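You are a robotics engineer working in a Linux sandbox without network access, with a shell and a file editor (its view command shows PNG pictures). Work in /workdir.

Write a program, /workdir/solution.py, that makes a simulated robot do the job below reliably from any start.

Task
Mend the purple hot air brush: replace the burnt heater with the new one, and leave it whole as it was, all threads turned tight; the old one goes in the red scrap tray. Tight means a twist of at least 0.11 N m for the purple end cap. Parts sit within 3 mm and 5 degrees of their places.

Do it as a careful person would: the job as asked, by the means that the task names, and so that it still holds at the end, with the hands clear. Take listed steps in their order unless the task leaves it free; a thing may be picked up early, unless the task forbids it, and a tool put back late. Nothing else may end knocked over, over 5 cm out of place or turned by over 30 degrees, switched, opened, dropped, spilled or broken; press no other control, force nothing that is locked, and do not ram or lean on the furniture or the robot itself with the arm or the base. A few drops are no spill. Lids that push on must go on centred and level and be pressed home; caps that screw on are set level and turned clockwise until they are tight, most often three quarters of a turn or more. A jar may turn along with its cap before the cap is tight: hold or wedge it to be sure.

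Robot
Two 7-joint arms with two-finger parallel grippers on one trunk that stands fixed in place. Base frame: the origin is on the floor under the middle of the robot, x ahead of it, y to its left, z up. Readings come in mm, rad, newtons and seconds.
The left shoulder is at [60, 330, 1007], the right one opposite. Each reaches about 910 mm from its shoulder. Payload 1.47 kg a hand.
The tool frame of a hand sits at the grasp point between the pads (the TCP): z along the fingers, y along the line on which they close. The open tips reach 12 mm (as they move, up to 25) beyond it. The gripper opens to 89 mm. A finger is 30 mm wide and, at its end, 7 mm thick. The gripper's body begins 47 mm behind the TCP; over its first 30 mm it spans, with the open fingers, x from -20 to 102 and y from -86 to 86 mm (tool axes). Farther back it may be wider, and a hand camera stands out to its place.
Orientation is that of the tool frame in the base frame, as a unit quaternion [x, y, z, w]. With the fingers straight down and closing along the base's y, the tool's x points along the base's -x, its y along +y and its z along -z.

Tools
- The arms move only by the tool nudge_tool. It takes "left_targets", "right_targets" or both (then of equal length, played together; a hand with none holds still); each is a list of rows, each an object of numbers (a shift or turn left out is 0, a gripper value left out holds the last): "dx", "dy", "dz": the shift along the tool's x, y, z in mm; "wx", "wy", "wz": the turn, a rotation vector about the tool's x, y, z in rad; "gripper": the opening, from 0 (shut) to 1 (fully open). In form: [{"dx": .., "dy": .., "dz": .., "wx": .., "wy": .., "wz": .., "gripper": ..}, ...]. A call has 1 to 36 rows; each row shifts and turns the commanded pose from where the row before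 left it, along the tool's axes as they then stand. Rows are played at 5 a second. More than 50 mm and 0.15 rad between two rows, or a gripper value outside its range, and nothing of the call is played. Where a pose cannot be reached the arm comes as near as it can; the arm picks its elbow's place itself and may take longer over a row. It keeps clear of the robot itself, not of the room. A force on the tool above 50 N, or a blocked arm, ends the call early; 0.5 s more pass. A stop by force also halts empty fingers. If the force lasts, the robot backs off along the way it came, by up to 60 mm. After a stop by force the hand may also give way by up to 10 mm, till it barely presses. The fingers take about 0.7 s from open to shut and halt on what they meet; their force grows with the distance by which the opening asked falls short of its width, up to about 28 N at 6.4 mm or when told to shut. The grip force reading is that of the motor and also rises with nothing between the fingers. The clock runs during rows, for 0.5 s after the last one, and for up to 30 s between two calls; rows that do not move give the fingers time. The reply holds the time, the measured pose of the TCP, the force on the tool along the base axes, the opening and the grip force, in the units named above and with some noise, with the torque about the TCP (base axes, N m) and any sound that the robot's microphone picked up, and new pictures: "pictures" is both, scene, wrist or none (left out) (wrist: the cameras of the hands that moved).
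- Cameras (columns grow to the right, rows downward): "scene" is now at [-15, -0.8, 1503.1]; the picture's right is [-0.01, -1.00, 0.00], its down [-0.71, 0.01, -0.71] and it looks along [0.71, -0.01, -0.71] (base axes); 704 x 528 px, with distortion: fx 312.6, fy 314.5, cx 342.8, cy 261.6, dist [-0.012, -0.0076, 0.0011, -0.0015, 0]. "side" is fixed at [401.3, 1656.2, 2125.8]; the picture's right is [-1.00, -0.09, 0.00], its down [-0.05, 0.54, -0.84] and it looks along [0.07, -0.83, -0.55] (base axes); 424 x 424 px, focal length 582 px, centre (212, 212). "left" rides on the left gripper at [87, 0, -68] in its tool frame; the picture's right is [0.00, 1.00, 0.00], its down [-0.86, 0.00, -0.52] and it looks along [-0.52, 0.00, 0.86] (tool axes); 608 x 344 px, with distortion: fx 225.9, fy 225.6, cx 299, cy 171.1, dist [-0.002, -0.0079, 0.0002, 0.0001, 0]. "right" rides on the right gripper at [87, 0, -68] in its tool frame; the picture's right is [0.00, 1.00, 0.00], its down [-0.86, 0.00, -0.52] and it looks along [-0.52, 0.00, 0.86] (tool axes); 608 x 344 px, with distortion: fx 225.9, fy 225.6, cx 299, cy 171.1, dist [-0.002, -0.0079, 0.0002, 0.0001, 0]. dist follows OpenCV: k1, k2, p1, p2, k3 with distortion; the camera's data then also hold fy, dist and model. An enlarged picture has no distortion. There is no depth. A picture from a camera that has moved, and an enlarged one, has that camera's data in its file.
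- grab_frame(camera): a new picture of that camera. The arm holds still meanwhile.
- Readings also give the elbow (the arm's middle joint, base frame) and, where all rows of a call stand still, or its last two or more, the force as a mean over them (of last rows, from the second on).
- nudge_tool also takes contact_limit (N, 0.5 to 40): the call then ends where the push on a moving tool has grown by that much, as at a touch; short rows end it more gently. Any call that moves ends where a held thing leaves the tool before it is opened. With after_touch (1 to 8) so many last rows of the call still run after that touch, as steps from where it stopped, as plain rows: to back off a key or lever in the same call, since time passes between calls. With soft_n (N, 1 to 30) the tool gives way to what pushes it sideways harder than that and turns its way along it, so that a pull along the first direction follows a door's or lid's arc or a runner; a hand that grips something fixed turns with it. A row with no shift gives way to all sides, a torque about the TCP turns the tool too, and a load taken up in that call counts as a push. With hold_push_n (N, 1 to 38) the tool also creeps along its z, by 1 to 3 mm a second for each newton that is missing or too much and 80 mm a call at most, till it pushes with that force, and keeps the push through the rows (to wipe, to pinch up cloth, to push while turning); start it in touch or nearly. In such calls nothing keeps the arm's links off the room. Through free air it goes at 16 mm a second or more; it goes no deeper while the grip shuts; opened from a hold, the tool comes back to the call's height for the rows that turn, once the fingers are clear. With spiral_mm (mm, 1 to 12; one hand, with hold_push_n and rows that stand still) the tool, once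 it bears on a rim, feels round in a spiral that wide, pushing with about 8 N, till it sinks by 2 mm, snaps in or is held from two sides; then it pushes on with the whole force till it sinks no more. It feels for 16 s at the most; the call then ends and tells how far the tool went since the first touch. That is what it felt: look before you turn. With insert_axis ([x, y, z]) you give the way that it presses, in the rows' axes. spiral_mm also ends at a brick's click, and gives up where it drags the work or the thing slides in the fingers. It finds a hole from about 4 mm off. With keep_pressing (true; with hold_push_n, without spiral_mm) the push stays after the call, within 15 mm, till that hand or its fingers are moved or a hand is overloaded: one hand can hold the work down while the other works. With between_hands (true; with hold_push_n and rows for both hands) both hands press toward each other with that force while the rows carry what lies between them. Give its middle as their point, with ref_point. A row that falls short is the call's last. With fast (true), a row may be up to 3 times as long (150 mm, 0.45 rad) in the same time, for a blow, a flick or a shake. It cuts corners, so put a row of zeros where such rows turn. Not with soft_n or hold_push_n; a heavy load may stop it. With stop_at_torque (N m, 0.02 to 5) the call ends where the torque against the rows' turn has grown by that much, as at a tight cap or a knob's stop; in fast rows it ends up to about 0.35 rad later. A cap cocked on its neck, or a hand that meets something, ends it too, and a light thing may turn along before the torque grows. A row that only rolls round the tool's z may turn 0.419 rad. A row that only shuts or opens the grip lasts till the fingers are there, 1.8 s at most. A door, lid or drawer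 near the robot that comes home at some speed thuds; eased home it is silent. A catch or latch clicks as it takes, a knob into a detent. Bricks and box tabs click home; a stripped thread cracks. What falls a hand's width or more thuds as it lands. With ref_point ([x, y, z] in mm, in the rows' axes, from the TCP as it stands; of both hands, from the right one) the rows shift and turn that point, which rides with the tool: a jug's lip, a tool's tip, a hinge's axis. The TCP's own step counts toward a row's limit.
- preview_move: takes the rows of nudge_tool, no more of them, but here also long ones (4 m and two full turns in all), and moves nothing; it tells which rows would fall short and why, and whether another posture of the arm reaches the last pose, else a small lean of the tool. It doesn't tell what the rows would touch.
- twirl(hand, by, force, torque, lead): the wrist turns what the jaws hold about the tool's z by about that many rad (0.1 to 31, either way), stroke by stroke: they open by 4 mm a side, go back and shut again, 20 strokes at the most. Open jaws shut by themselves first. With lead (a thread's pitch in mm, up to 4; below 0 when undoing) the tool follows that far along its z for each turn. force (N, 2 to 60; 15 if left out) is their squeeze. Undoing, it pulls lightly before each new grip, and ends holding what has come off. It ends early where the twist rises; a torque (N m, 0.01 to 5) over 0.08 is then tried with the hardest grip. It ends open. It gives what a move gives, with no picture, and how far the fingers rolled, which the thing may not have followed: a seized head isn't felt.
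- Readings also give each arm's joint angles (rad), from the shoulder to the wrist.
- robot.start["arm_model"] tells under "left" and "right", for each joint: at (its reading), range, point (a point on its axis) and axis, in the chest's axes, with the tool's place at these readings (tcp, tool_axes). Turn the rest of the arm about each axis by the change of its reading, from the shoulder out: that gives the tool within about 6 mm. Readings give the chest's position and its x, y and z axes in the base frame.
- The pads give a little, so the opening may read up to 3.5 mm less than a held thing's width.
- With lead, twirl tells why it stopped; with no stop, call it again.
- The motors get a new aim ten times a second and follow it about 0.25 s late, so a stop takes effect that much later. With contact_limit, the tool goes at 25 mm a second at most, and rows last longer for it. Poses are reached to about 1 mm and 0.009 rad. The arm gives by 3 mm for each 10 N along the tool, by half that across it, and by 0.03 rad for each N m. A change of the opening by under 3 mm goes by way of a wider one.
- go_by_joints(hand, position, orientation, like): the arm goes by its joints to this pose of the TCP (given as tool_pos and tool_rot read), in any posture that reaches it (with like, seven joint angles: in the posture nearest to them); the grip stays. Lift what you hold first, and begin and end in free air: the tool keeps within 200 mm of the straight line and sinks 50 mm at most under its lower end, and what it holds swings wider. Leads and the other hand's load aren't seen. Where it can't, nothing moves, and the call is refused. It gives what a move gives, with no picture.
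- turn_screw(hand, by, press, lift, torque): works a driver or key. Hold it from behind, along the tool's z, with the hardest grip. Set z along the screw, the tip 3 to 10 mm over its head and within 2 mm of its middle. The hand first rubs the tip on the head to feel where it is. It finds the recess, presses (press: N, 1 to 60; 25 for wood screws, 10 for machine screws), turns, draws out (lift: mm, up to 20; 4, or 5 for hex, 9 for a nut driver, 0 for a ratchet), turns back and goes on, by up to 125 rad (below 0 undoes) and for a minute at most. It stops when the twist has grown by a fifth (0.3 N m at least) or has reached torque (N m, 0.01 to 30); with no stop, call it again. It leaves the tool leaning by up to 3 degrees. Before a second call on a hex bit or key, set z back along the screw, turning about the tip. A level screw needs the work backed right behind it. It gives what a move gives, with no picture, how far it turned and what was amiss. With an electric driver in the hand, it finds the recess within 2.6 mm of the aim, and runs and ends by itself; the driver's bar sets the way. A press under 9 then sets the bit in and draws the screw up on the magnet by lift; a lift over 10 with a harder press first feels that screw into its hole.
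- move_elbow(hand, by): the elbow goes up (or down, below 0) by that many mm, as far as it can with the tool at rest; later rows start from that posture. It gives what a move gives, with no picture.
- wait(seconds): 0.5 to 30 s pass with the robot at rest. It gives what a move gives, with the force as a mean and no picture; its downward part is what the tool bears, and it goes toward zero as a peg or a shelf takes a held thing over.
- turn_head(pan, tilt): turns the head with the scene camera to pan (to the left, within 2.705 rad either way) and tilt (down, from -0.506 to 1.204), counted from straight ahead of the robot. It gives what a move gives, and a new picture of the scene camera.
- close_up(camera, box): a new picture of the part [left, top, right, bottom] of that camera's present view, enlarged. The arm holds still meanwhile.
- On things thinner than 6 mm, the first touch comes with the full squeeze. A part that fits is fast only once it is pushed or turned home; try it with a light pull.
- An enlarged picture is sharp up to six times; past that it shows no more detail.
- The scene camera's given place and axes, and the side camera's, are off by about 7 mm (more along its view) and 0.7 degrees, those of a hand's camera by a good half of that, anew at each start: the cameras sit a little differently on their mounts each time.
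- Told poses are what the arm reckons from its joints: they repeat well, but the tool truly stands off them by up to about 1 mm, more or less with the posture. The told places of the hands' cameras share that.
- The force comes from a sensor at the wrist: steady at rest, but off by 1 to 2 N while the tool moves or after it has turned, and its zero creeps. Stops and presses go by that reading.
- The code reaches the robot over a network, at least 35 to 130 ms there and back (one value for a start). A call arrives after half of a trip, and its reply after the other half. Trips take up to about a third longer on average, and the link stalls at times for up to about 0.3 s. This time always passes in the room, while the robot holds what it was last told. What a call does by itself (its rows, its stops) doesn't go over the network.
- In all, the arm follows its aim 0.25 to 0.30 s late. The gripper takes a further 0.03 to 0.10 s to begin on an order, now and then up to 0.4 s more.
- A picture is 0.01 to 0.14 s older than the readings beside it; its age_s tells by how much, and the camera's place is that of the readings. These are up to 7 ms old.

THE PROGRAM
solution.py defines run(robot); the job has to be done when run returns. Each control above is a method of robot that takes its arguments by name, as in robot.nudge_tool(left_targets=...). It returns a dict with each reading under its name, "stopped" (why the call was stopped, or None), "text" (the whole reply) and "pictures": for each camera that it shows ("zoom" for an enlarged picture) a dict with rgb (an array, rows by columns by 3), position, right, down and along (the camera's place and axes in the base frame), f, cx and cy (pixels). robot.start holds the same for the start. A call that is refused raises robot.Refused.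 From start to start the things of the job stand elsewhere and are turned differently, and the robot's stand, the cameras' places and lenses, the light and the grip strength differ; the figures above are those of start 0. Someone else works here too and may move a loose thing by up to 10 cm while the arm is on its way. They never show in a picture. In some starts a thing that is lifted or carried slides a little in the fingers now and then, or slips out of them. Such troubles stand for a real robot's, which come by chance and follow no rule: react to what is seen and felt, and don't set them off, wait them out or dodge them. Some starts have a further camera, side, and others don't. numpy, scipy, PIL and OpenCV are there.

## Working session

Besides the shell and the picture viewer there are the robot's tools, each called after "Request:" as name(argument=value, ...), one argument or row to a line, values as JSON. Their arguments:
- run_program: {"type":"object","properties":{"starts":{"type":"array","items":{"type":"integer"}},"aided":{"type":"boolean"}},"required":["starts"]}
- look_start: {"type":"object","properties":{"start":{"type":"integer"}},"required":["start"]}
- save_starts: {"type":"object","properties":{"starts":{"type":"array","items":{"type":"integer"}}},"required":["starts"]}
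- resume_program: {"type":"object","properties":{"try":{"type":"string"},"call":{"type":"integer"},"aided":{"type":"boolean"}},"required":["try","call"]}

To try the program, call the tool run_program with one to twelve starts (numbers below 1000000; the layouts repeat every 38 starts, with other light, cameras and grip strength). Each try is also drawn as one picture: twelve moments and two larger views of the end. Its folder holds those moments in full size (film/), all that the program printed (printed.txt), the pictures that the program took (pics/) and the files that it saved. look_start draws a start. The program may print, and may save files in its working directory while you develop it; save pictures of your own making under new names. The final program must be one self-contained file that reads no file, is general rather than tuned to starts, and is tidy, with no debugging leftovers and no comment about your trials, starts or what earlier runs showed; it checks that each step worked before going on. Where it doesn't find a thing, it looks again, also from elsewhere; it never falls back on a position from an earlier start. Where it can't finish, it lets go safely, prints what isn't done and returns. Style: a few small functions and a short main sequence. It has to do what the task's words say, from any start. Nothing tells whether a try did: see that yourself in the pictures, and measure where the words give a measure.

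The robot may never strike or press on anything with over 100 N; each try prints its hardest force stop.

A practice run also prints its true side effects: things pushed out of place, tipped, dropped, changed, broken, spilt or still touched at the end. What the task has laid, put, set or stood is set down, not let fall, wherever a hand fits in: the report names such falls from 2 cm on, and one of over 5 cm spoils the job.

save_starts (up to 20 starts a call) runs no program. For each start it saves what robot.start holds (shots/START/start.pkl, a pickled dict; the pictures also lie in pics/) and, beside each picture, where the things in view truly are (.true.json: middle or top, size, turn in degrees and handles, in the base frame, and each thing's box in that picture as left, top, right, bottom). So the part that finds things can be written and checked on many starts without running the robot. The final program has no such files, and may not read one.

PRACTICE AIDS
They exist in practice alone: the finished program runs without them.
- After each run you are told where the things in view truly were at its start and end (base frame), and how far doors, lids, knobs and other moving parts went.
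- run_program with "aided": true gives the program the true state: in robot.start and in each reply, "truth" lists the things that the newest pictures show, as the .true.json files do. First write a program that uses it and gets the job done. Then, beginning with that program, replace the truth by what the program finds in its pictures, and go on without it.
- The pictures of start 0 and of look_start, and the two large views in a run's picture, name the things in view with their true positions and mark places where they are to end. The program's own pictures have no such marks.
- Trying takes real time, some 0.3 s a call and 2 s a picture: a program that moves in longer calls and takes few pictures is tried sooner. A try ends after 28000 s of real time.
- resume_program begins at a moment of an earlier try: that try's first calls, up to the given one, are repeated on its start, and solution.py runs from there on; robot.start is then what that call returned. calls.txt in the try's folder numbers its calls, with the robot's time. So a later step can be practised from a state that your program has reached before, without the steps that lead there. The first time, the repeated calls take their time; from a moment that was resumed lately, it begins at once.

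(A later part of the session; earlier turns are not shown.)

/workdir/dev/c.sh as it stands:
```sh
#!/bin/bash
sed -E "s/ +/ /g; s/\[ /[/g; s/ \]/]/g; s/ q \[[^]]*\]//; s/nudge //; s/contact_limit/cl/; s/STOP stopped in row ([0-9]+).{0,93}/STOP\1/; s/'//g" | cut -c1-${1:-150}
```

```bash
cd /workdir; sed -n 380,740p dev/main.py
```

```text
        for sound in re.findall("heard:.*(snap|pop)", reply["text"]):
            self.latched = sound == "snap"
        first, turn = self.robot.start["pictures"][self.side], self.axes @ self.origin[1].T
        self.camera.told = dict(first, position=self.position + turn @ (first["position"] - self.origin[0]),
                                **{key: turn @ first[key] for key in ("right", "down", "along")})
        return reply

    def nudge(self, rows, **options):
        """Play rows; tells whether they ran to their end."""
        return not self.read(self.robot.nudge_tool(**{self.side + "_targets": rows}, **options))["stopped"]

    def azimuth(self, points):
        return np.degrees(np.arctan2(points[..., 1] - self.shoulder[1], points[..., 0] - self.shoulder[0]))

    @property
    def pose(self):
        """The commanded pose, its heading counted the way that the wrist has turned."""
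        _, pitch, heading = Rotation.from_matrix(self.aim[1]).as_euler("xyz", degrees=True)
        turns = round((self.azimuth(self.position) + self.roll - heading) / 360)
        return np.r_[self.aim[0], heading + 360 * turns, -pitch]

    @property
    def foot(self):
        return self.position + self.axes @ self.hold[0]

    @property
    def upright(self):
        """The tilt at which the load hangs upright."""
        return np.degrees(np.arctan2(self.hold[1, 0], -self.hold[1, 2]))

    @property
    def unloaded(self):
        """Where the tool would be if nothing pushed on it."""
        return self.position - GIVE * self.force * (np.linalg.norm(self.force) > 2.5)

    def move(self, goal, step=40, **options):
        """Go straight to a pose in rows of at most step; tells whether nothing stopped the hand."""
        change, turn = goal - self.pose, 20 if "fast" in options else 7
        count = int(max(np.linalg.norm(change[:3]) / step, np.hypot(*change[3:]) / turn))
        rows, (position, axes) = [], self.aim
        for pose in np.linspace(self.pose, goal, count + 2)[1:]:
            row = np.r_[(pose[:3] - position) @ axes, Rotation.from_matrix(axes.T @ attitude(pose)).as_rotvec()]
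            pieces = int(np.degrees(np.linalg.norm(row[3:])) / (turn + 1)) + 1  # a hand that is rolled over needs more
            rows += pieces * [dict(zip(("dx", "dy", "dz", "wx", "wy", "wz"), (row / pieces).tolist()))]
            position, axes = pose[:3], attitude(pose)
        free = all(self.nudge(rows[first:first + 36], **options) for first in range(0, len(rows), 36))
        reached = self.unloaded if free else self.position
        trust = 0.3 if free and np.linalg.norm(reached - position) < 2 else 1
        self.aim = (position + trust * (reached - position),
                    Rotation.from_matrix([axes, self.axes]).mean([1 - trust, trust]).as_matrix())
        if self.load and self.width < self.load.width - 6:
            lost = self.load
            self.open(lost.width + SLACK)
            raise Setback(f"the {lost.name} slipped out of the fingers")
        return free

    def go(self, goal, step=40, **options):
        """Move, and make sure that the hand gets there."""
        for _ in range(2):
            require(self.move(goal, step, **options), f"the {self.side} hand was stopped on its way")
            if np.linalg.norm(self.position - goal[:3]) < 2:
                return
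        require(np.linalg.norm(self.position - goal[:3]) < 6, f"the {self.side} hand fell short", Stuck)

    def unwind(self, pose):
        """Go to the pose in a posture that is far from the joints' limits; tells whether the arm could."""
        try:
            self.read(self.robot.go_by_joints(hand=self.side, position=pose[:3].tolist(), like=self.POSTURE,
                                              orientation=Rotation.from_matrix(attitude(pose)).as_quat().tolist()))
        except self.robot.Refused:
            return False
        self.aim = self.position, self.axes
        return True

    def open(self, width):
        self.load = None
        self.nudge([dict(gripper=width / 89)])

    def close_on(self, part, foot, axis=UP):
        self.nudge([dict(gripper=0)])
        if abs(self.width - part.width) > 4:
            self.open(part.width + SLACK)
            raise Setback(f"the fingers missed the {part.name}")
        self.load, self.latched = part, False
        self.hold = np.array([foot - self.position, axis]) @ self.axes * (1, 0, 1)

    def check_load(self):
        """See how the part sits in the fingers; it may have slid."""
        part, foot, axis, hinge = self.load, self.foot, self.axes @ self.hold[1], self.axes[:, 1]
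        views, ahead = [self.camera.look_at(part, foot, 14, axis)], np.cross(hinge, axis)
        kept = fit(part, foot, axis, views, [shift(hinge, 1, 1), shift(ahead, 1, 2)])
        freedoms = [shift(hinge, 1, 0), shift(ahead, 1, 12), shift(axis, 3, 14 + part.depth / 2),
                    lean(part, 1.5, part.length / 5)]
        slid = fit(part, foot - 0.9 * part.depth * axis, axis, views, freedoms, hinge)
        foot, axis, _ = slid if slid[2] > kept[2] + 0.1 else kept
        self.hold = np.array([foot - self.position, axis]) @ self.axes * (1, 0, 1)

    def placing(self, foot, heading):
        """The pose that holds the load upright with its foot there."""
        pose = np.r_[foot, heading, self.upright]
        return pose - np.r_[attitude(pose) @ self.hold[0], 0, 0]

    def lower(self, by, push=3.5, step=1.5):
        """Go down slowly until something pushes back; tells whether it did."""
        return not self.move(self.pose - by * RISE, step, contact_limit=push)

    def touch_down(self, pose):
        """Go down to about this pose, until the hand meets the table."""
        if self.move(pose + 8 * RISE, 4, contact_limit=6):
            self.lower(16)
        require(self.position[2] < pose[2] + 20, f"something is in the way of the {self.side} hand")

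    def feel_for_hole(self):
        self.move(self.pose + 2 * RISE)
        self.nudge([{}] * 3, hold_push_n=8, spiral_mm=5, insert_axis=(-UP @ self.axes).tolist())
        self.aim = self.unloaded, self.axes
        self.ease()

    def ease(self):
        """Stop pushing."""
        self.move(np.r_[self.position, self.pose[3:]])

    def lift(self, by, pull):
        """Raise the load unless that takes more than the pull; tells whether it came free."""
        return self.move(self.pose + 8 * RISE, pull / 7, contact_limit=pull) and \
            self.move(self.pose + max(by - 8, 0) * RISE, 5, contact_limit=pull)

    def press_home(self):
        """Press the load into its catch; where no snap is heard, try it with a pull."""
        self.lower(10, 8, 0.7)
        self.ease()
        if not self.latched:
            require(not self.lift(8, 3), f"the {self.load.name} has not snapped in")
            self.lower(10, 8, 0.7)
            self.ease()

    def wring(self, heading):
        """Turn the load clockwise in small steps until it resists, and let go; gives the twist that it bore."""
        part, foot = self.load, self.foot
        self.open(part.width + SLACK)  # the sensor's zero drifts as the hand turns, so twists count from the open hand
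        twists = [self.twist]
        self.close_on(part, foot)
        while self.pose[3] > heading + 6 and min(twists[-2:]) < twists[0] + TIGHT:
            self.move(self.pose - 6 * TURN)
            twists.append(self.twist)
        self.open(part.width + SLACK)
        return twists[-1] - self.twist

    def forearm(self, poses):
        """Where the wrist and the raised elbow are at these poses."""
        along, elbow = attitude(poses)[..., 2], np.zeros(3)
        flange = poses[..., :3] - 247 * along - self.shoulder
        for _ in range(2):
            wrist = flange + 76 * square_to(along, elbow - flange)
            stretch = np.linalg.norm(wrist, axis=-1, keepdims=True)
            cos = np.clip((stretch ** 2 + 298 ** 2 - 351 ** 2) / (2 * 298 * stretch), -1, 1)
            elbow = 298 * (cos * unit(wrist) + np.sqrt(1 - cos ** 2) * square_to(wrist, UP))
        return wrist + self.shoulder, elbow + self.shoulder

    def spare_reach(self, poses):
        """How much farther the arm could stretch, or its wrist turn or straighten, at these poses."""
        wrist, elbow = self.forearm(poses)
        bend = np.degrees(np.arccos((unit(wrist - elbow) * attitude(poses)[..., 2]).sum(-1)))
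        return np.min([643 - np.linalg.norm(wrist - self.shoulder, axis=-1),
                       140 - np.abs(poses[..., 3] - self.azimuth(poses)), bend - 15], axis=0)

    def balls(self, poses, opening):
        """For each pose the centres of balls that cover the forearm, the hand and its load; and their radii."""
        bars = [((x, -y, z), (x, y, z), radius) for x, y, z, radius in (
            (0, opening / 2, 11, 15), (0, opening / 2 + 12, -17, 16), (0, 36 + 0.38 * opening, -50, 18),  # fingers
            (3, 28, -72, 26), (0, 16, -105, 38), (-36, 15, -102, 22))]                                    # body
        bars += [((89, 0, -84), (86, 0, -108), 19), ((86, 0, -112), (30, 0, -112), 15),                   # camera
                 ((0, 0, -180), (0, 0, -260), 55)]                                                        # wrist
        if self.load:
            radius = self.load.radius
            bars.append(((1, radius) @ self.hold, (1, self.load.length) @ self.hold, radius))
        axes = attitude(poses)
        bars = [(*(poses[:, :3] + axes @ end for end in ends), radius) for *ends, radius in bars]
        bars.append((*self.forearm(poses), 80))
        return np.hstack([np.linspace(a, b, 7, axis=1) for a, b, _ in bars]), np.repeat([bar[2] for bar in bars], 7)


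def route(start, goal, clearance):
    """Poses that lead from start to goal, as clear of things as those two allow."""
    ends = np.array([start, goal])
    gaps = clearance(ends)
    slopes = 0.1 - gaps.clip(max=0) / 100  # at which the wanted gap grows away from the ends

    def free(a, b):
        poses = np.linspace(a, b, int(np.linalg.norm(b - a) / 8) + 2)
        wanted = (gaps + slopes * np.linalg.norm(poses[:, None] - ends, axis=2)).min(1)
        return (clearance(poses) > np.minimum(wanted, MARGIN) - 2).all()

    require(gaps[1] > 2, "there is no room for the hand")
    if free(start, goal):
        return [goal]
    low, high = ends.min(0) - (150, 150, 0, 20, 0), ends.max(0) + (100, 150, 100, 20, 0)
    low[4], high[4] = min(low[4], 10), max(high[4], 10)
    vias = RANDOM.uniform(low, high, (800, 5))
    vias = vias[clearance(vias) > gaps.min().clip(2, MARGIN)]
    firsts, lasts = ([via for via in vias if free(end, via)] for end in ends)
    ways = np.reshape([(start, a, b, goal) for a in firsts for b in lasts], (-1, 4, 5))
    for way in ways[np.argsort(np.linalg.norm(np.diff(ways, axis=1), axis=2).sum(1))][:5000]:
        if free(way[1], way[2]):
            return way[2:] if (way[1] == way[2]).all() else way[1:]
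    raise Stuck("there is no clear way for the hand")


# The job

class Bench:
    """What is known of the bench, and the steps of the repair."""

    def __init__(self, robot):
        self.robot = robot
        self.hands = [Hand(robot, "left"), Hand(robot, "right")]
        self.head = Camera(robot, "scene")
        self.rod = None     # the lower end of the rod's thread
        self.bare = None    # the map of the mat as it was found
        self.feet = {}      # of the parts whose place is known
        self.turn = 0       # the hands' preferred heading, off the arm's line
        self.tried = []     # grips on lying parts
        self.lookouts = itertools.cycle(LOOKOUTS)

    def hands_near(self, point):
        return sorted(self.hands, key=lambda hand: np.linalg.norm(point - hand.shoulder))

    @property
    def main(self):
        """The hand that does the fine work on the brush."""
        return self.hands_near(self.rod)[0]

    @property
    def mat(self):
        """Its least and greatest corner."""
        return np.array([self.bare.tree.mins, self.bare.tree.maxes])

    def seat(self, part):
        return self.rod + part.seat * UP

    def on_rod(self, points):
        return np.linalg.norm((points - self.rod)[..., :2], axis=-1).min() < 20

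    def shift_rod(self, rod):
        self.feet.update({part: foot + rod - self.rod for part, foot in self.feet.items() if self.on_rod(foot)})
        self.rod = rod

    # Finding things

    def find_brush(self):
        """Look for a purple cap over a barrel that is not, a purple handle and the green mat."""
        cells = grid((380, -450), (900, 450), 3, 0)
        pan, tilt = self.robot.start["head pan, tilt"]
        for turn in (0, 0.4, -0.4):
            self.head.told = self.robot.turn_head(pan=pan + turn, tilt=tilt)["pictures"]["scene"]
            view = self.head.look([cells + MAT * UP, cells + (THREAD + 30) * UP], 0)
            purple, green = view.mask(PURPLE), view.mask(GREEN)
            probes = [(purple, y, THREAD + z) for y in (-9, 9) for z in (6, 14, 22, -130, -145)]
            probes += [(1 - purple, y, THREAD + z) for y, z in ((-28, 14), (28, 14), (0, 50), (0, -35), (0, -70))]
            probes += [(green, y, MAT) for y in (-70, -45, 45, 70)]
            score = np.mean([view.sample(mask, cells + (0, y, z)) for mask, y, z in probes], axis=0)
            guess = cells.reshape(-1, 3)[ndimage.gaussian_filter(score, 1.5).argmax()] + THREAD * UP
            cap = self.head.find(CAP, guess, 20) if score.max() > 0.7 else None
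            if cap is not None:
                return cap
        raise Setback("the brush is not in sight")

    def patch(self, colour, height):
        """Cells around the brush, and which of them the head sees in large patches of that colour."""
        cells = grid(self.rod - (170, 400, 0), self.rod + (270, 400, 0), 4, height)
        view = self.head.look(cells, 0).balanced(self.rod)
        labels, _ = ndimage.label(ndimage.binary_opening(view.sample(view.mask(colour), cells) > 0.5))
        sizes = np.bincount(labels[np.abs(cells[..., 1] - self.rod[1]) < 270], minlength=labels.max() + 1)
        return cells, (labels > 0) & (sizes[labels] > 200)

    def find_mat(self):
        """A map of the mat's bare cells, with how far it is bare around each."""
        cells, green = self.patch(GREEN, MAT)
        require(green.sum() > 3000, "the mat is not in sight")
        return NearestNDInterpolator(cells[green], 4 * ndimage.distance_transform_edt(green)[green])

    def find_tray(self):
        cells, red = self.patch(RED, (TRAY_FLOOR + TRAY_RIM) / 2)
        require(red.sum() > 400, "the scrap tray is not in sight")
        return np.r_[cv2.minEnclosingCircle(cells[red][:, :2].astype(np.float32))[0], TRAY_FLOOR]

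    def free_spots(self, hand):
        """Bare places on the mat with room for the hand around them, the roomiest on that hand's side first."""
        bare = self.bare if hand.load else self.find_mat()  # an arm at work hides the mat
        cells = bare.points
        room = [bare.values, np.linalg.norm((cells - self.rod)[:, :2], axis=1) / 3]
        room += [np.linalg.norm(cells - foot, axis=1) / 2 for foot in self.feet.values()]
        room += [np.abs(cells[:, 1] - corner[1]) / 1.4 for corner in self.mat]
        room.append(np.where(hand.sign * (cells[:, 1] - self.rod[1]) > 0, 44, 33))
        room = np.min(room, axis=0)
        require(room.max() > 28, "there is no free place on the mat")
        order = np.argsort(0.03 * np.linalg.norm(cells - hand.shoulder, axis=1) - room)
        return cells[order][room[order] > 28]

    def views_from(self, hand, position, attitudes, points, margin):
        """Close-ups from a position, at the attitudes (heading off the arm's line, tilt) or the nearest that serve."""
        hand.open(80)
        poses = np.array([np.r_[position, hand.azimuth(position) + turn, tilt]
                          for turn in range(-90, 91, 10) for tilt in range(0, 61, 5)])
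        hidden = self.gaps(position + np.linspace(attitude(poses) @ EYE, -110 * UP, 20)).min(0) < 10
        awkward, views = 1000 * hidden + 10 * np.maximum(MARGIN - self.clearance(hand, poses), 0), []
        for turn, tilt in attitudes:
            costs = awkward + np.abs(poses[:, 3:] - (hand.azimuth(position) + turn, tilt)) @ (1, 1.5)
            self.travel(hand, poses[costs.argmin()])
            views.append(hand.camera.look(points, margin))
        return views

    def sight_rod(self):
        """Measure the rod's tip, unless the cap hides it, for the brush shifts in its holder; gives the views."""
        ends = self.rod - 25 * UP, self.rod + 25 * UP
        views = self.views_from(self.main, self.rod + 72 * UP, [(-60, 0), (60, 0)], ends, 21)
        rod = see(TIP, self.rod + 2 * UP, views, 12, 5)
        if rod is not None:
            self.shift_rod(rod)
        return views

    def find_on_rod(self, part):
        views = self.sight_rod()
        foot = see(replace(part, ignored=part.length - 26, match=0.22), self.seat(part) + 6 * UP, views, 4, 10)
        return foot if foot is not None and foot[2] > self.seat(part)[2] - 4 else None

    def search(self, part, axes):
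        """Look for a part from several places over the mat; gives its foot and axis, or None."""
        hand, region = self.main, self.mat + ((-110, -20, 0), (20, 10, 0))
        for offset in itertools.islice(self.lookouts, len(LOOKOUTS)):
            position = self.rod + offset
            view, = self.views_from(hand, position, [(-hand.azimuth(position), 35)], region, 80)
            guesses = [(foot, axis, score) for foot, axis, score in scan(part, axes, view.balanced(self.rod), *region)
                       if foot[1] < region[1, 1] and not self.on_rod(np.linspace(view.eye, foot))
                       and all(np.linalg.norm(foot - other) > 20 for other in self.feet.values())]
            found = []
            for foot, axis, score in guesses[:4]:
                foot, axis, match = fit_loose(part, foot, axis, [hand.camera.look_at(part, foot, 14, axis)], self.mat)
                if match > SURE * part.match:
                    found.append((foot, axis, score + match))
            if found:
                return max(found, key=lambda guess: guess[2])[:2]
        return None

    def note(self, part, foot):
        """Keep where a part was seen, or forget its place if it was not."""
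        self.feet.pop(part, None)
        require(foot is not None, f"the {part.name} is not where it should be")
        self.feet[part] = foot
        return foot

    def seek(self, part):
        """The part's foot and axis; unless they are known, it is sought standing, then on the rod, then lying."""
        if part in self.feet:
            return self.feet[part], UP
        foot, axis = self.search(part, [UP]) or (self.find_on_rod(part), UP)
        if foot is not None:
            return self.note(part, foot) if axis[2] > 0.9 else foot, axis
        axes = [(np.cos(yaw), np.sin(yaw), part.taper) for yaw in np.radians(range(0, 360, 8))]
        lying = self.search(LYING.get(part, part), unit(np.array(axes)))
        require(lying, f"the {part.name} is nowhere in sight")
```

```bash
cd /workdir; sed -n 740,1104p dev/main.py
```

```text
        require(lying, f"the {part.name} is nowhere in sight")
        return lying

    def locate(self, part):
        """Where the part stands; if it has fallen over, it is stood up first."""
        foot, axis = self.seek(part)
        return foot if axis[2] > 0.9 else self.stand_up(part, foot, axis)

    def in_tray(self, part):
        foot, axis = self.seek(part)
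        self.clear_hands()
        return np.linalg.norm((foot + part.length / 2 * axis - self.find_tray())[:2]) < 55

    # Getting about

    def gaps(self, points, grasping=None):
        """How far the points are from the things around, other than a part that is being grasped."""
        x, y, z = np.moveaxis(points, -1, 0)
        posts = [(self.rod + 8 * UP, 3), (self.rod - 100 * UP, 22), (self.rod - 170 * UP, 30)]  # rod, handle, holder
        posts += [(foot + part.length * UP, part.width / 2) for part, foot in self.feet.items() if part is not grasping]
        aside, over = np.stack([(np.hypot(x - top[0], y - top[1]) - radius, z - top[2]) for top, radius in posts], 1)
        gaps = np.where((aside > 0) & (over > 0), np.hypot(aside, over), np.maximum(aside, over))
        low, high = self.mat + [[-35], [35]]  # a wall stands behind the mat, the leaflet to its right
        return np.min([*gaps, high[0] - x, np.max([y - low[1], low[0] - x, z - MAT - 270], axis=0)], axis=0)

    def clearance(self, hand, poses, grasping=None):
        """For each pose the least gap between the hand and the things around it; less than MARGIN out of reach."""
        centres, radii = hand.balls(poses, grasping.width + SLACK if grasping else hand.width)
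        gaps = self.gaps(centres, grasping)
        if not grasping:
            gaps = np.minimum(gaps, centres[..., 2] - CRUISE + MARGIN)
        return np.minimum((gaps - radii).min(1), MARGIN + 2 * hand.spare_reach(poses))

    def clutter(self, part, poses):
        """A cost for each pose where the fingers that reach for the part come near a peg or the like on the mat."""
        tips = [poses[:, :3] + attitude(poses) @ (0, side * (part.width + SLACK) / 2, 12) for side in (-1, 1)]
        return 3 * np.maximum(18 - self.bare(np.array(tips)).min(0), 0)

    def above(self, hand, pose):
        """The pose raised until the hand and its load are clear."""
        lifts = np.arange(0, 180, 3)
        gaps = self.clearance(hand, pose + np.outer(lifts, RISE))
        return pose + lifts[(np.minimum(gaps, MARGIN) - 0.1 * lifts).argmax()] * RISE

    def travel(self, hand, goal):
        """Rise clear and go to where the goal lies straight below, with the other hand out of the way."""
        if goal is not hand.home:
            self.rest(next(other for other in self.hands if other is not hand))
        start = self.above(hand, hand.pose)
        if start[2] > hand.pose[2]:
            require(hand.move(start, 15), f"the {hand.side} hand cannot rise")
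        for pose in route(hand.pose, self.above(hand, goal), lambda poses: self.clearance(hand, poses)):
            hand.go(pose)

    def rest(self, hand):
        if np.linalg.norm(hand.pose - hand.home) > 10:
            if self.bare is not None:
                self.travel(hand, hand.home)
            if not hand.unwind(hand.home):
                hand.unwind(hand.home + (180, 0, 0, 0, 55))  # a flipped wrist turns back where it is straight
            hand.go(hand.home, contact_limit=15)  # a guarded move also zeroes the force sensor

    def best_pose(self, hand, part, foot, pose_at):
        """The cost and pose of the best heading for handling the part there: roomy, and near the arm's line."""
        turns = np.arange(-150, 151, 5)
        poses = np.array([pose_at(hand.azimuth(self.rod) + turn) for turn in turns])
        costs = 0.03 * np.abs(turns - self.turn)
        if self.on_rod(foot):
            gaps, clear = np.full(len(poses), MARGIN), self.rod[2] + TIP.length + MARGIN
        else:
            gaps, clear = self.clearance(hand, poses, part), CRUISE
            costs += 0.2 * np.maximum(15 - gaps, 0) ** 2 + part.squat * self.clutter(part, poses)
        spare = np.minimum(hand.spare_reach(poses), hand.spare_reach(poses + (clear + 4 - foot[2]) * RISE))
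        costs[(gaps < 3) | (spare < 0)] = np.inf
        if hand.load:  # a part that is laid down is easiest to stand up with its top toward the robot
            costs += 8 * attitude(poses)[:, 0] @ hand.hold[1]
        return costs.min(), poses[costs.argmin()]

    def choose_grasp(self, part, foot, target):
        """The hand and pose to take the part with, if possible such that it can be brought to the target."""
        usual, backs = (0, (0,)) if part.squat else (20, (0, 9))
        hands, options = self.hands_near(target), []
        for hand, tilt, back in itertools.product(hands, range(-10, usual + 31, 10), backs):
            cost, pose = self.best_pose(hand, part, foot, partial(grasp_pose, part, foot, tilt=tilt, back=back))
            onward, _ = self.best_pose(hand, part, target, partial(grasp_pose, part, target, tilt=tilt, back=back))
            cost += min(onward, 20) + 0.2 * abs(tilt - usual) + 0.5 * back + 15 * hands.index(hand)
            options.append((cost, hand, pose))
        return cheapest(options, f"no hand can get at the {part.name}")

    def choose_righting(self, part, foot, axis, spots):
        """The hand and pose to take the fallen part with, and which of its spots to put it down on, at what tilt."""
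        @cache
        def landing(hand, tilt):
            some, rise = spots[hand][::len(spots[hand]) // 12 + 1], max(part.length - 24, fingertips(tilt)) * UP
            costs = [rank + self.best_pose(hand, part, spot, lambda heading: np.r_[spot + rise, heading, tilt])[0]
                     for rank, spot in enumerate(some)]
            return min(costs), some[np.argmin(costs)]
        options = []
        for hand, (pose, tilt) in itertools.product(self.hands, righting_grips(part, foot, axis)):
            gap = self.clearance(hand, pose[None], part)[0]
            if gap > 3:
                cost, spot = landing(hand, tilt)
                cost += 40 + 0.1 * abs(tilt) if tilt == pose[4] else 0.1 * tilt
                cost += 50 * sum(np.linalg.norm(pose - earlier) < 12 for earlier in self.tried)
                cost += self.clutter(part, pose[None])[0] - min(gap, MARGIN)
                options.append((cost, hand, pose, spot, tilt))
        return cheapest(options, f"no hand can get at the fallen {part.name}")

    # Handling parts

    def pick(self, part, target):
        """Take hold of a part, on the rod or wherever it stands, and free it; gives the hand."""
        threaded = self.on_rod(self.locate(part))
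        if threaded and part is CAP:
            return self.unscrew_cap()
        self.sight_rod()
        hand, pose = self.choose_grasp(part, self.feet[part], target)
        hand.open(part.width + SLACK)
        self.travel(hand, pose)
        height = hand.pose[2] - pose[2]
        if not threaded:
            pose = self.centre(hand, part, pose + height * RISE, 10) - height * RISE
        hand.go(pose, 4, contact_limit=6)
        if not threaded:
            self.centre(hand, part, pose, 5)
        hand.close_on(part, self.feet.pop(part))
        require(self.draw_off(hand), f"the {part.name} sticks")
        return hand

    def centre(self, hand, part, pose, spread):
        """Look at a loose part again, for it may have been moved, and shift the hand to match; gives its pose."""
        foot = self.feet[part]
        offset = self.note(part, hand.camera.find(part, foot, spread)) - foot
        pose = pose + np.r_[offset, 0, 0]
        if np.linalg.norm(pose[:2] - hand.position[:2]) > 1:
            hand.go(pose, contact_limit=6)
        return pose

    def draw_off(self, hand, pull=12):
        """Lift the load, and clear of the rod if it is on it; tells whether it came free."""
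        return hand.lift(self.on_rod(hand.foot) * (self.rod[2] + TIP.length + 8 - hand.foot[2]), pull)

    def carry(self, hand, foot, pose_at):
        """Carry the load to over a place, at the best heading; gives the pose that puts it there."""
        cost, pose = self.best_pose(hand, hand.load, foot, pose_at)
        require(cost < np.inf, f"the {hand.load.name} cannot be brought to its place in this grip")
        self.travel(hand, pose)
        return pose

    def bring(self, hand, foot):
        """Carry the load until it hangs upright a little over that place."""
        pose = self.carry(hand, foot, partial(hand.placing, foot))
        height = hand.pose[2] - pose[2]
        hand.check_load()
        hand.go(hand.placing(foot + height * UP, pose[3]))
        hand.move(hand.placing(foot + 8 * UP, pose[3]), 4, contact_limit=5)

    def let_go(self, hand):
        part, foot = hand.load, hand.foot
        hand.open(part.width + SLACK)
        self.feet[part] = foot
        hand.go(self.above(hand, hand.pose), 15)

    def set_down(self, hand, spot):
        part = hand.load
        self.bring(hand, spot)
        stands = hand.lower(25) and (hand.foot[2] < spot[2] + 15 or hand.camera.find(part, spot, 5) is not None)
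        require(stands, f"the {part.name} did not come to stand")
        self.let_go(hand)
        return self.note(part, hand.camera.find(part, spot, 12))

    def lay_down(self, hand, spot, tilt):
        """Lay the load on its side at a spot; gives its foot and axis."""
        part, (foot, axis) = hand.load, hand.hold

        def pose_at(heading):
            pose = np.r_[spot + fingertips(tilt) * UP, heading, tilt]
            return pose - np.r_[attitude(pose)[:2] @ (foot + part.length / 2 * axis), 0, 0, 0]
        hand.touch_down(self.carry(hand, spot, pose_at))
        hand.open(part.width + SLACK)
        return hand.foot, hand.axes @ axis

    def stand_up(self, part, foot, axis):
        """Set a fallen part upright, after laying it down anew if need be; gives its foot."""
        self.rest(self.main)
        looks, spots = LYING.get(part, part), {hand: self.free_spots(hand) for hand in self.hands}
        for _ in range(4):
            ends = np.array([foot, foot + part.length * axis])
            views = self.views_from(self.hands_near(foot)[0], ends.mean(0) + 110 * UP, [(-60, 10), (60, 10)], ends, 45)
            foot, axis, match = fit_loose(looks, foot, axis, views, self.mat)
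            require(match > SURE * looks.match, f"the {part.name} does not lie where it seemed to")
            if axis[2] > 0.9:
                return self.note(part, foot)
            hand, pose, spot, tilt = self.choose_righting(part, foot, axis, spots)
            self.tried.append(pose)
            hand.open(part.width + SLACK)
            self.travel(hand, pose)
            hand.touch_down(pose)
            hand.go(hand.pose + 2.5 * RISE)
            hand.close_on(part, foot, axis)
            if tilt != pose[4] and axis[2] > -0.9:
                return self.set_down(hand, spot)
            foot, axis = self.lay_down(hand, spot, tilt)
        raise Setback(f"the {part.name} cannot be stood up")

    def thread(self, hand):
        """Lower the load over the rod onto its seat, feeling for the hole where it catches."""
        part = hand.load
        seat = self.seat(part)[2]
        self.bring(hand, self.rod + TIP.length * UP)
        for attempt in range(5):
            if attempt > 1:
                hand.feel_for_hole()
            touched = hand.lower(hand.foot[2] - seat + (14 if attempt else 7), 8 if attempt else 4, 2)
            if hand.latched:
                return
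            if hand.foot[2] > seat + 3:
                hand.check_load()
            if hand.foot[2] < seat + 3:
                require(touched, f"the {part.name} did not meet its seat")
                return
        raise Setback(f"the {part.name} does not go onto the rod")

    def stroke(self, hand):
        """The tilt and the two headings between which the hand can turn the cap."""
        for tilt in (0, 10, 20, 30):
            headings = [heading for heading in hand.azimuth(self.rod) + np.arange(-135, 136, 15)
                        if hand.spare_reach(grasp_pose(CAP, self.rod + 12 * UP, heading, tilt)) > 0]
            if len(headings) > 6:
                return tilt, headings[0], headings[-1]
        raise Setback("the end cap is out of reach")

    def cap_grips(self, direction):
        """Grip the cap again and again; gives the poses to turn it to, anticlockwise for direction 1."""
        hand, foot = self.main, self.locate(CAP)
        tilt, *ends = self.stroke(hand)
        first, last = ends[::direction]
        hand.open(CAP.width + SLACK)
        self.travel(hand, grasp_pose(CAP, foot, np.mean(ends), tilt + 10))
        hand.go(grasp_pose(CAP, foot + 4 * UP, np.mean(ends), tilt), 4, contact_limit=6)
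        for _ in range(int(7 * 360 / np.ptp(ends))):
            foot = np.r_[foot[:2], self.note(CAP, hand.camera.find(CAP, foot, 4, 3))[2]]
            hand.go(grasp_pose(CAP, foot + 2 * UP, first, tilt), fast=True)
            hand.close_on(CAP, foot)
            yield hand.pose + (last - first) * (TURN + PITCH / 360 * RISE)
            hand.open(CAP.width + SLACK)
        raise Setback("the end cap turns without end")

    def unscrew_cap(self):
        """Turn the cap until it lifts off; gives the hand that holds it."""
        hand = self.main
        for pose in self.cap_grips(1):
            hand.move(pose, fast=True)
            if self.draw_off(hand, 6):
                del self.feet[CAP]
                return hand

    def tighten_cap(self):
        """Run the cap down, and wring it tight."""
        hand = self.main
        for strokes, pose in enumerate(self.cap_grips(-1)):
            if not hand.move(pose, hold_push_n=4, stop_at_torque=TIGHT / 2) and hand.wring(pose[3]) > TIGHT:
                require(strokes > 1, "the end cap jams at the start of its thread")
                return

    # The steps

    def empty(self, hand):
        """Put what the hand holds on the mat, unless it is fast."""
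        if not self.draw_off(hand, 6):
            self.let_go(hand)
        elif -40 < hand.upright < 75:
            self.set_down(hand, self.free_spots(hand)[0])
        else:
            self.lay_down(hand, self.free_spots(hand)[0], (hand.upright + 25) % 90 - 25)

    def clear_hands(self):
        """Empty the hands and take them away; one that is stuck leaves straight upward."""
        for hand in self.hands:
            try:
                if hand.load:
                    self.empty(hand)
                self.rest(hand)
            except Stuck:
                hand.move(np.r_[hand.pose[:2], THREAD + 220, hand.pose[3:]], 5, contact_limit=10)
                if hand.position[2] > THREAD + 120:
                    hand.unwind(hand.home)
                raise

    def survey(self):
        """Find the brush and the mat, and calibrate the cameras on the end cap."""
        self.rod = self.find_brush()
        self.bare = self.find_mat()
        self.feet = {part: self.seat(part) for part in (CAP, BARREL, DIFFUSER, SLEEVE, BURNT)}
        cap = see(CAP, self.rod, self.views_from(self.main, self.rod + 90 * UP, [(0, 35)], self.rod, 90), 66, 6)
        require(cap is not None, "the end cap is not where the head saw it")
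        self.shift_rod(np.r_[cap[:2], THREAD])
        attitudes = (0, 35), (-90, 0), (0, 0), (90, 0)
        for hand, doubt in zip(self.hands_near(self.rod), (20, 0.7)):
            views = self.views_from(hand, self.rod + 72 * UP, attitudes, self.rod + 12 * UP, 36)
            cap = hand.camera.calibrate(views, self.rod, doubt)
            if hand is self.main:
                self.shift_rod(cap)
        self.rest(hand)
        self.head.calibrate([self.head.look_at(CAP, self.rod, 40)], self.rod, 0.3, 66)
        self.bare = self.find_mat()

    def take_off(self, part):
        spot = self.free_spots(self.main)[0]
        if self.on_rod(self.locate(part)):
            self.set_down(self.pick(part, spot), spot)

    def scrap(self, part):
        if not self.in_tray(part):
            tray = self.find_tray()
            self.set_down(self.pick(part, tray), tray)
            require(self.in_tray(part), f"the {part.name} is not in the tray")

    def put_on(self, part):
        hand = self.pick(part, self.seat(part))
        self.thread(hand)
        if part is HEATER:
            hand.press_home()
        self.let_go(hand)
        foot = self.note(part, self.find_on_rod(part))
        require(np.linalg.norm(foot - self.seat(part)) < 4, f"the {part.name} is not on its seat")
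        if part is CAP:
            self.tighten_cap()

    def give_up(self):
        """Put what the hands hold down where they are, and raise them."""
        for hand in self.hands:
            with suppress(Setback, self.robot.Refused):
                if hand.load:
                    hand.lower(hand.foot[2] - TABLE)
                    self.let_go(hand)

    def persist(self, step, *parts):
        """Try a step until it works, each time with empty hands and from other sides; tells whether it did."""
        for self.turn in (0, 0, 0, 60, -60, 0, 90, -90, 30, -30):
            try:
                self.clear_hands()
                step(*parts)
                return True
            except (Setback, self.robot.Refused) as reason:
                print(f"Setback: {reason}.")
        return False


def describe(step, *parts):
    return " ".join([step.__name__.replace("_", " "), *(f"the {part.name}" for part in parts)])


def run(robot):
    bench = Bench(robot)
    steps = [(bench.survey,), (bench.locate, HEATER),
             *((bench.take_off, part) for part in (CAP, BARREL, DIFFUSER, SLEEVE)),
             (bench.scrap, BURNT),
             *((bench.put_on, part) for part in (HEATER, SLEEVE, DIFFUSER, BARREL, CAP))]
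    while steps and bench.persist(*steps[0]):
        steps.pop(0)
    if not bench.persist(bench.clear_hands):
        steps.append((bench.clear_hands,))
        bench.give_up()
    print("Not done: " + "; ".join(describe(*step) for step in steps) + "." if steps else "The brush is mended.")
```

```bash
cd /workdir; cat runs/036_start20/printed.txt | dev/c.sh 200 | sed -n '150,400p' | grep -v "^ m" | head -120
```

```text
 f30 bristle barrel r[39] k3 [308.4 -39.2 785.5] d [-13.1 -9.5 0.] lean 0.8 s 0.35 
 f31 bristle barrel r[39] k3 [262.7 49.7 785.5] d [-8.8 -7.2 0.] lean 0.7 s 0.26 
 f32 bristle barrel r[39] k3 [300.6 -43.6 773.5] d [-16.5 -9.7 0.] lean 1.1 s 0.35 
 f33 bristle barrel r[39] k3 [257.1 46.6 773.5] d [-10.1 -6.1 0.] lean 1.0 s 0.26 
 f34 bristle barrel r[40] k3 [324.9 -30.1 785.5] d [7.5 1.6 0.] lean 7.2 s 0.31 
 f35 bristle barrel r[40] k3 [276.5 57.3 785.5] d [-3.5 -3.7 0.] lean 6.9 s 0.24 
 f36 bristle barrel r[40] k3 [321.6 -32. 773.5] d [8.4 3.8 0.] lean 6.6 s 0.30 
 f37 bristle barrel r[40] k3 [262.8 49.7 773.5] d [-13. -7.1 0.] lean 7.2 s 0.25 
 f38 bristle barrel r[41] k3 [616.3 -307.4 785.5] d [-3.1 26.3 0.] lean 6.2 s 0.32 
 f39 bristle barrel r[41] k3 [522.2 -349.5 785.5] d [2.5 -8.8 0.] lean 5.4 s 0.21 
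 f40 bristle barrel r[42] k3 [528.6 -331.6 785.5] d [1.1 -3.9 0.] lean 4.1 s 0.36 
 f41 bristle barrel r[42] k3 [600.6 -262.3 785.5] d [-3.5 1.2 0.] lean 4.4 s 0.52 
S[222.0] stand_up [bristle barrel]
 f42 bristle barrel r[45, 46] k4 [601. -256.9 785.8] d [0.4 5.3 0.3] lean 0.3 s 0.54 
 f43 bristle barrel r[45, 46] k4 [601.2 -257.6 794.1] d [1. 5. 1.2] lean 0.0 s 0.44 
 f44 bristle barrel r[45, 46] k4 [597.1 -259.6 762.9] d [-3.2 3. -15.2] lean 0.9 s 0.37 
 f45 bristle barrel r[45, 46] k4 [600. -257.5 805.6] d [0.9 6.2 5.8] lean 0.3 s 0.36 
 f46 bristle barrel r[45, 46] k4 [595.4 -262.6 759.1] d [-3.7 1.1 -12.1] lean 0.3 s 0.31 
 f47 bristle barrel r[45, 46] k4 [532. -326.3 778.9] d [2.8 5.9 -6.6] lean 1.0 s 0.47 
 f48 bristle barrel r[45, 46] k4 [531.7 -326.3 790.4] d [2.2 5.5 -2.6] lean 1.0 s 0.41 
 f49 bristle barrel r[45, 46] k4 [531.9 -325.1 772.] d [2.4 6.7 -6.1] lean 0.3 s 0.40 
 f50 bristle barrel r[45, 46] k4 [537.1 -326.2 803.7] d [6.4 4.6 3.8] lean 3.4 s 0.36 
 f51 bristle barrel r[45, 46] k4 [533.1 -323.5 771.1] d [2.5 7.3 0.] lean 0.1 s 0.35 
 r choose_righting (right, array([586.7, -271.1, 792.9, 44.7, -20.]), array([637.5, -214. , 762.]), -20)
 f52 bristle barrel r[47, 48] k4 [642.1 -163.6 785.8] d [-0.1 -0.5 -0.2] lean 0.7 s 0.47 
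 f53 bristle barrel r[47, 48] k4 [643.1 -165.9 795.2] d [0.9 -2.3 1.7] lean 0.6 s 0.33 
 f54 bristle barrel r[47, 48] k4 [641.4 -167.1 771.] d [-0.7 -3.5 -7.6] lean 0.6 s 0.37 
 f55 bristle barrel r[47, 48] k4 [643.3 -162.7 815.7] d [1.3 2.4 15.3] lean 0.3 s 0.27 
 f56 bristle barrel r[47, 48] k4 [638. -168.7 763.1] d [-4.1 -3.5 -8.6] lean 3.2 s 0.33 
 f57 bristle barrel r[47, 48] k4 [634.2 -263.5 785.9] d [1.1 -0.9 -0.1] lean 0.6 s 0.34 
 f58 bristle barrel r[47, 48] k4 [634.4 -262.2 791.5] d [1.1 -0.1 -1.9] lean 0.8 s 0.34 
 f59 bristle barrel r[47, 48] k4 [631.7 -256.8 772.2] d [-1.5 5.3 -6.4] lean 1.4 s 0.28 
 f60 bristle barrel r[47, 48] k4 [634.3 -263.8 788.3] d [0.9 -3.3 -12.1] lean 3.4 s 0.34 
 f61 bristle barrel r[47, 48] k4 [629.7 -254.7 759.2] d [-3.6 5.8 -12.5] lean 2.8 s 0.23 
 r choose_righting (right, array([637.1, -226.6, 792.9, 85.5, -20.]), array([637.5, -214. , 762.]), -20)
 f62 bristle barrel r[49, 50] k4 [654.1 -165.7 786.5] d [-0.3 0.1 0.5] lean 0.1 s 0.48 
 f63 bristle barrel r[49, 50] k4 [654. -168.2 796.1] d [-0.2 -1.9 2.8] lean 0.8 s 0.32 
 f64 bristle barrel r[49, 50] k4 [654.7 -169.2 772.] d [0.4 -2.9 -6.5] lean 1.0 s 0.40 
 f65 bristle barrel r[49, 50] k4 [653.4 -165.2 815.3] d [-0.3 2.6 15.] lean 0.5 s 0.28 
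 f66 bristle barrel r[49, 50] k4 [653. -174.8 758.6] d [-0.7 -7. -12.9] lean 1.0 s 0.32 
 f67 bristle barrel r[49, 50] k4 [619.9 -259.9 786.5] d [-0.6 -0.1 0.6] lean 0.4 s 0.35 
 f68 bristle barrel r[49, 50] k4 [620.8 -259. 790.5] d [0.1 0.3 -2.8] lean 0.9 s 0.31 
 f69 bristle barrel r[49, 50] k4 [619.2 -254.7 775.6] d [-1.5 4.7 -2.9] lean 2.0 s 0.26 
 f70 bristle barrel r[49, 50] k4 [620. -260.3 788.7] d [-1.2 -2.4 -11.6] lean 1.3 s 0.32 
 f71 bristle barrel r[49, 50] k4 [616.9 -251.9 763.9] d [-4.4 6. -7.6] lean 4.3 s 0.23 
 r choose_righting (right, array([632.7, -225.2, 793.6, 70.3, -20.]), array([637.5, -214. , 762.]), -20)
 f72 bristle barrel r[51, 52] k4 [655.1 -165.8 786.2] d [0. -0.1 -0.1] lean 0.3 s 0.47 
 f73 bristle barrel r[51, 52] k4 [654.6 -167.9 796.3] d [-0.3 -1.7 2.5] lean 0.7 s 0.32 
 f74 bristle barrel r[51, 52] k4 [655.6 -169.2 772.] d [0.6 -3. -7.] lean 1.1 s 0.40 
 f75 bristle barrel r[51, 52] k4 [654.5 -164.6 815.5] d [0.1 3. 14.8] lean 0.6 s 0.27 
 f76 bristle barrel r[51, 52] k4 [653.8 -174.2 759.8] d [-0.6 -6.6 -12.2] lean 1.1 s 0.32 
 f77 bristle barrel r[51, 52] k4 [620.8 -259.9 786.7] d [-0.4 -0.2 0.3] lean 0.3 s 0.36 
 f78 bristle barrel r[51, 52] k4 [621.3 -259. 790.6] d [-0.1 0.2 -3.2] lean 0.9 s 0.30 
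 f79 bristle barrel r[51, 52] k4 [620. -254.5 775.6] d [-1.4 4.7 -3.4] lean 2.3 s 0.26 
 f80 bristle barrel r[51, 52] k4 [620.9 -260. 789.] d [-1. -2.3 -11.7] lean 1.1 s 0.33 
 f81 bristle barrel r[51, 52] k4 [617.8 -251.7 764.] d [-4.1 6. -8.] lean 4.3 s 0.22 
 r choose_righting (right, array([633.3, -225.1, 793.4, -110.2, 20.]), array([637.5, -214. , 762.]), 20)
Setback: the bristle barrel cannot be stood up.
S[460.9] take_off [bristle barrel]
S[460.9] search [bristle barrel]
 f82 bristle barrel r[57] k2 [395.4 -199.6 762.] d [-0. 2.1 0.] lean 0.0 s 0.10 
 f83 bristle barrel r[57] k2 [393.5 -202. 750.] d [-0.7 2.3 0.] lean 0.0 s 0.10 
 f84 bristle barrel r[58] k2 [508.8 -32.5 762.] d [-0.7 -0.8 0.] lean 0.0 s 0.15 
 f85 rods thread r[60, 61] k3 [519.6 -9.6 978.2] d [0.1 0.4 -0.9] lean 0.0 s 0.50 
 f86 bristle barrel r[60, 61] k3 [519.8 -9.3 880.1] d [0.1 0.2 -4.2] lean 0.0 s 0.14 
S[484.9] search [bristle barrel]
 f87 bristle barrel r[63] k3 [653.6 -168.1 785.5] d [-1.8 1.6 0.] lean 2.0 s 0.49 
 f88 bristle barrel r[63] k3 [620.5 -259. 785.5] d [2.5 3.5 0.] lean 2.0 s 0.32 
 f89 bristle barrel r[64] k3 [619.5 -262.3 785.5] d [4. -2.6 0.] lean 6.0 s 0.37 
 f90 bristle barrel r[64] k3 [653.6 -168.1 785.5] d [-5.7 1.7 0.] lean 6.1 s 0.50 
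 f91 bristle barrel r[65] k3 [619.5 -262.3 785.5] d [6.1 -4.6 0.] lean 6.1 s 0.37 
 f92 bristle barrel r[65] k3 [653.7 -168.1 785.5] d [-3.6 -0.3 0.] lean 6.1 s 0.49 
 f93 bristle barrel r[66] k3 [662.6 -172.4 785.5] d [-0.9 1.3 0.] lean 0.3 s 0.27 
 f94 bristle barrel r[66] k3 [612. -259.2 785.5] d [-1.5 1.1 0.] lean 0.0 s 0.24 
S[489.6] stand_up [bristle barrel]
 f95 bristle barrel r[69, 70] k4 [655.2 -166.7 786.1] d [1.6 1.4 0.6] lean 0.3 s 0.48 
 f96 bristle barrel r[69, 70] k4 [654.9 -169.2 795.7] d [1.5 -0.6 2.8] lean 0.9 s 0.32 
 f97 bristle barrel r[69, 70] k4 [655.6 -170. 771.8] d [2.2 -1.4 -6.2] lean 1.2 s 0.39 
 f98 bristle barrel r[69, 70] k4 [659.9 -171.4 810.9] d [7. -1.4 11.1] lean 4.2 s 0.28 
 f99 bristle barrel r[69, 70] k4 [654. -175. 759.5] d [1.1 -4.9 -11.6] lean 1.2 s 0.32 
 f100 bristle barrel r[69, 70] k4 [620.5 -260.6 786.1] d [1. 1.5 0.6] lean 0.4 s 0.35 
 f101 bristle barrel r[69, 70] k4 [621.2 -260. 790.6] d [1.5 1.5 -2.3] lean 0.7 s 0.30 
 f102 bristle barrel r[69, 70] k4 [619.5 -255.2 774.9] d [-0.2 6.4 -3.2] lean 2.4 s 0.24 
 f103 bristle barrel r[69, 70] k4 [620.2 -261.4 787.7] d [-0.1 -1.3 -12.2] lean 1.5 s 0.32 
 f104 bristle barrel r[69, 70] k4 [617.7 -252.2 762.2] d [-2.5 7.9 -8.9] lean 3.9 s 0.22 
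 r choose_righting (right, array([646.6, -190.2, 789.6, 69.7, 0.]), array([641.6, -133.6, 762.]), 0)
 f105 bristle barrel r[71, 72] k4 [631. -84.1 786.8] d [-6. -0.2 -8.9] lean 1.1 s 0.46 
 f106 bristle barrel r[71, 72] k4 [632.3 -86.4 796.] d [-4.6 -1.9 -7.1] lean 0.0 s 0.38 
 f107 bristle barrel r[71, 72] k4 [628.7 -87. 772.8] d [-8.3 -2.5 -15.5] lean 2.5 s 0.41 
 f108 bristle barrel r[71, 72] k4 [634.1 -88.6 807.1] d [-3. -2.5 -3.] lean 1.2 s 0.32 
 f109 bristle barrel r[71, 72] k4 [627.7 -89.6 764.9] d [-9.4 -3.5 -16.5] lean 3.8 s 0.37 
 f110 bristle barrel r[71, 72] k4 [641.1 -183.6 787.3] d [-4.2 -0. -8.4] lean 0.9 s 0.37 
 f111 bristle barrel r[71, 72] k4 [642.4 -181.5 793.9] d [-2.8 1.5 -9.2] lean 2.8 s 0.37 
 f112 bristle barrel r[71, 72] k4 [637.7 -178. 773.6] d [-7.5 5. -14.7] lean 0.9 s 0.29 
 f113 bristle barrel r[71, 72] k4 [642.6 -184. 794.1] d [-2.4 -2.5 -16.] lean 4.1 s 0.35 
 f114 bristle barrel r[71, 72] k4 [638.6 -181.7 779.] d [-6.5 -0.2 -2.4] lean 4.8 s 0.24 
 r choose_righting (right, array([637.4, -147. , 793.9, -84.1, 20.]), array([641.6, -133.6, 762.]), 20)
 f115 bristle barrel r[73, 74] k4 [674.2 -90.3 788.9] d [19.7 -5.2 -9.7] lean 2.9 s 0.17 
 f116 bristle barrel r[73, 74] k4 [671.7 -77.3 790.] d [17.3 8.2 -16.] lean 5.7 s 0.13 
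 f117 bristle barrel r[73, 74] k4 [694.2 -98.1 777.6] d [39.9 -12.5 -13.6] lean 11.6 s 0.28 
 f118 bristle barrel r[73, 74] k4 [666.7 -89.3 808.] d [12.8 -2.2 -5.] lean 5.8 s 0.14 
 f119 bristle barrel r[73, 74] k4 [664.3 -92.7 767.8] d [10.3 -5.6 -16.4] lean 2.9 s 0.16 
 f120 bristle barrel r[73, 74] k4 [652.7 -187. 787.7] d [24. -5.4 -10.9] lean 6.1 s 0.18 
 f121 bristle barrel r[73, 74] k4 [652.9 -186.8 790.] d [24.1 -5.7 -16.1] lean 6.5 s 0.21 
 f122 bristle barrel r[73, 74] k4 [651.2 -193.5 776.3] d [22.4 -12.4 -14.9] lean 6.7 s 0.16 
 f123 bristle barrel r[73, 74] k4 [650.6 -188.2 796.8] d [21.4 -8.6 -16.2] lean 4.7 s 0.20 
 f124 bristle barrel r[73, 74] k4 [650.6 -184.1 779.3] d [21.4 -4.5 -5.] lean 4.2 s 0.17 
Setback: the bristle barrel does not lie where it seemed to.
```

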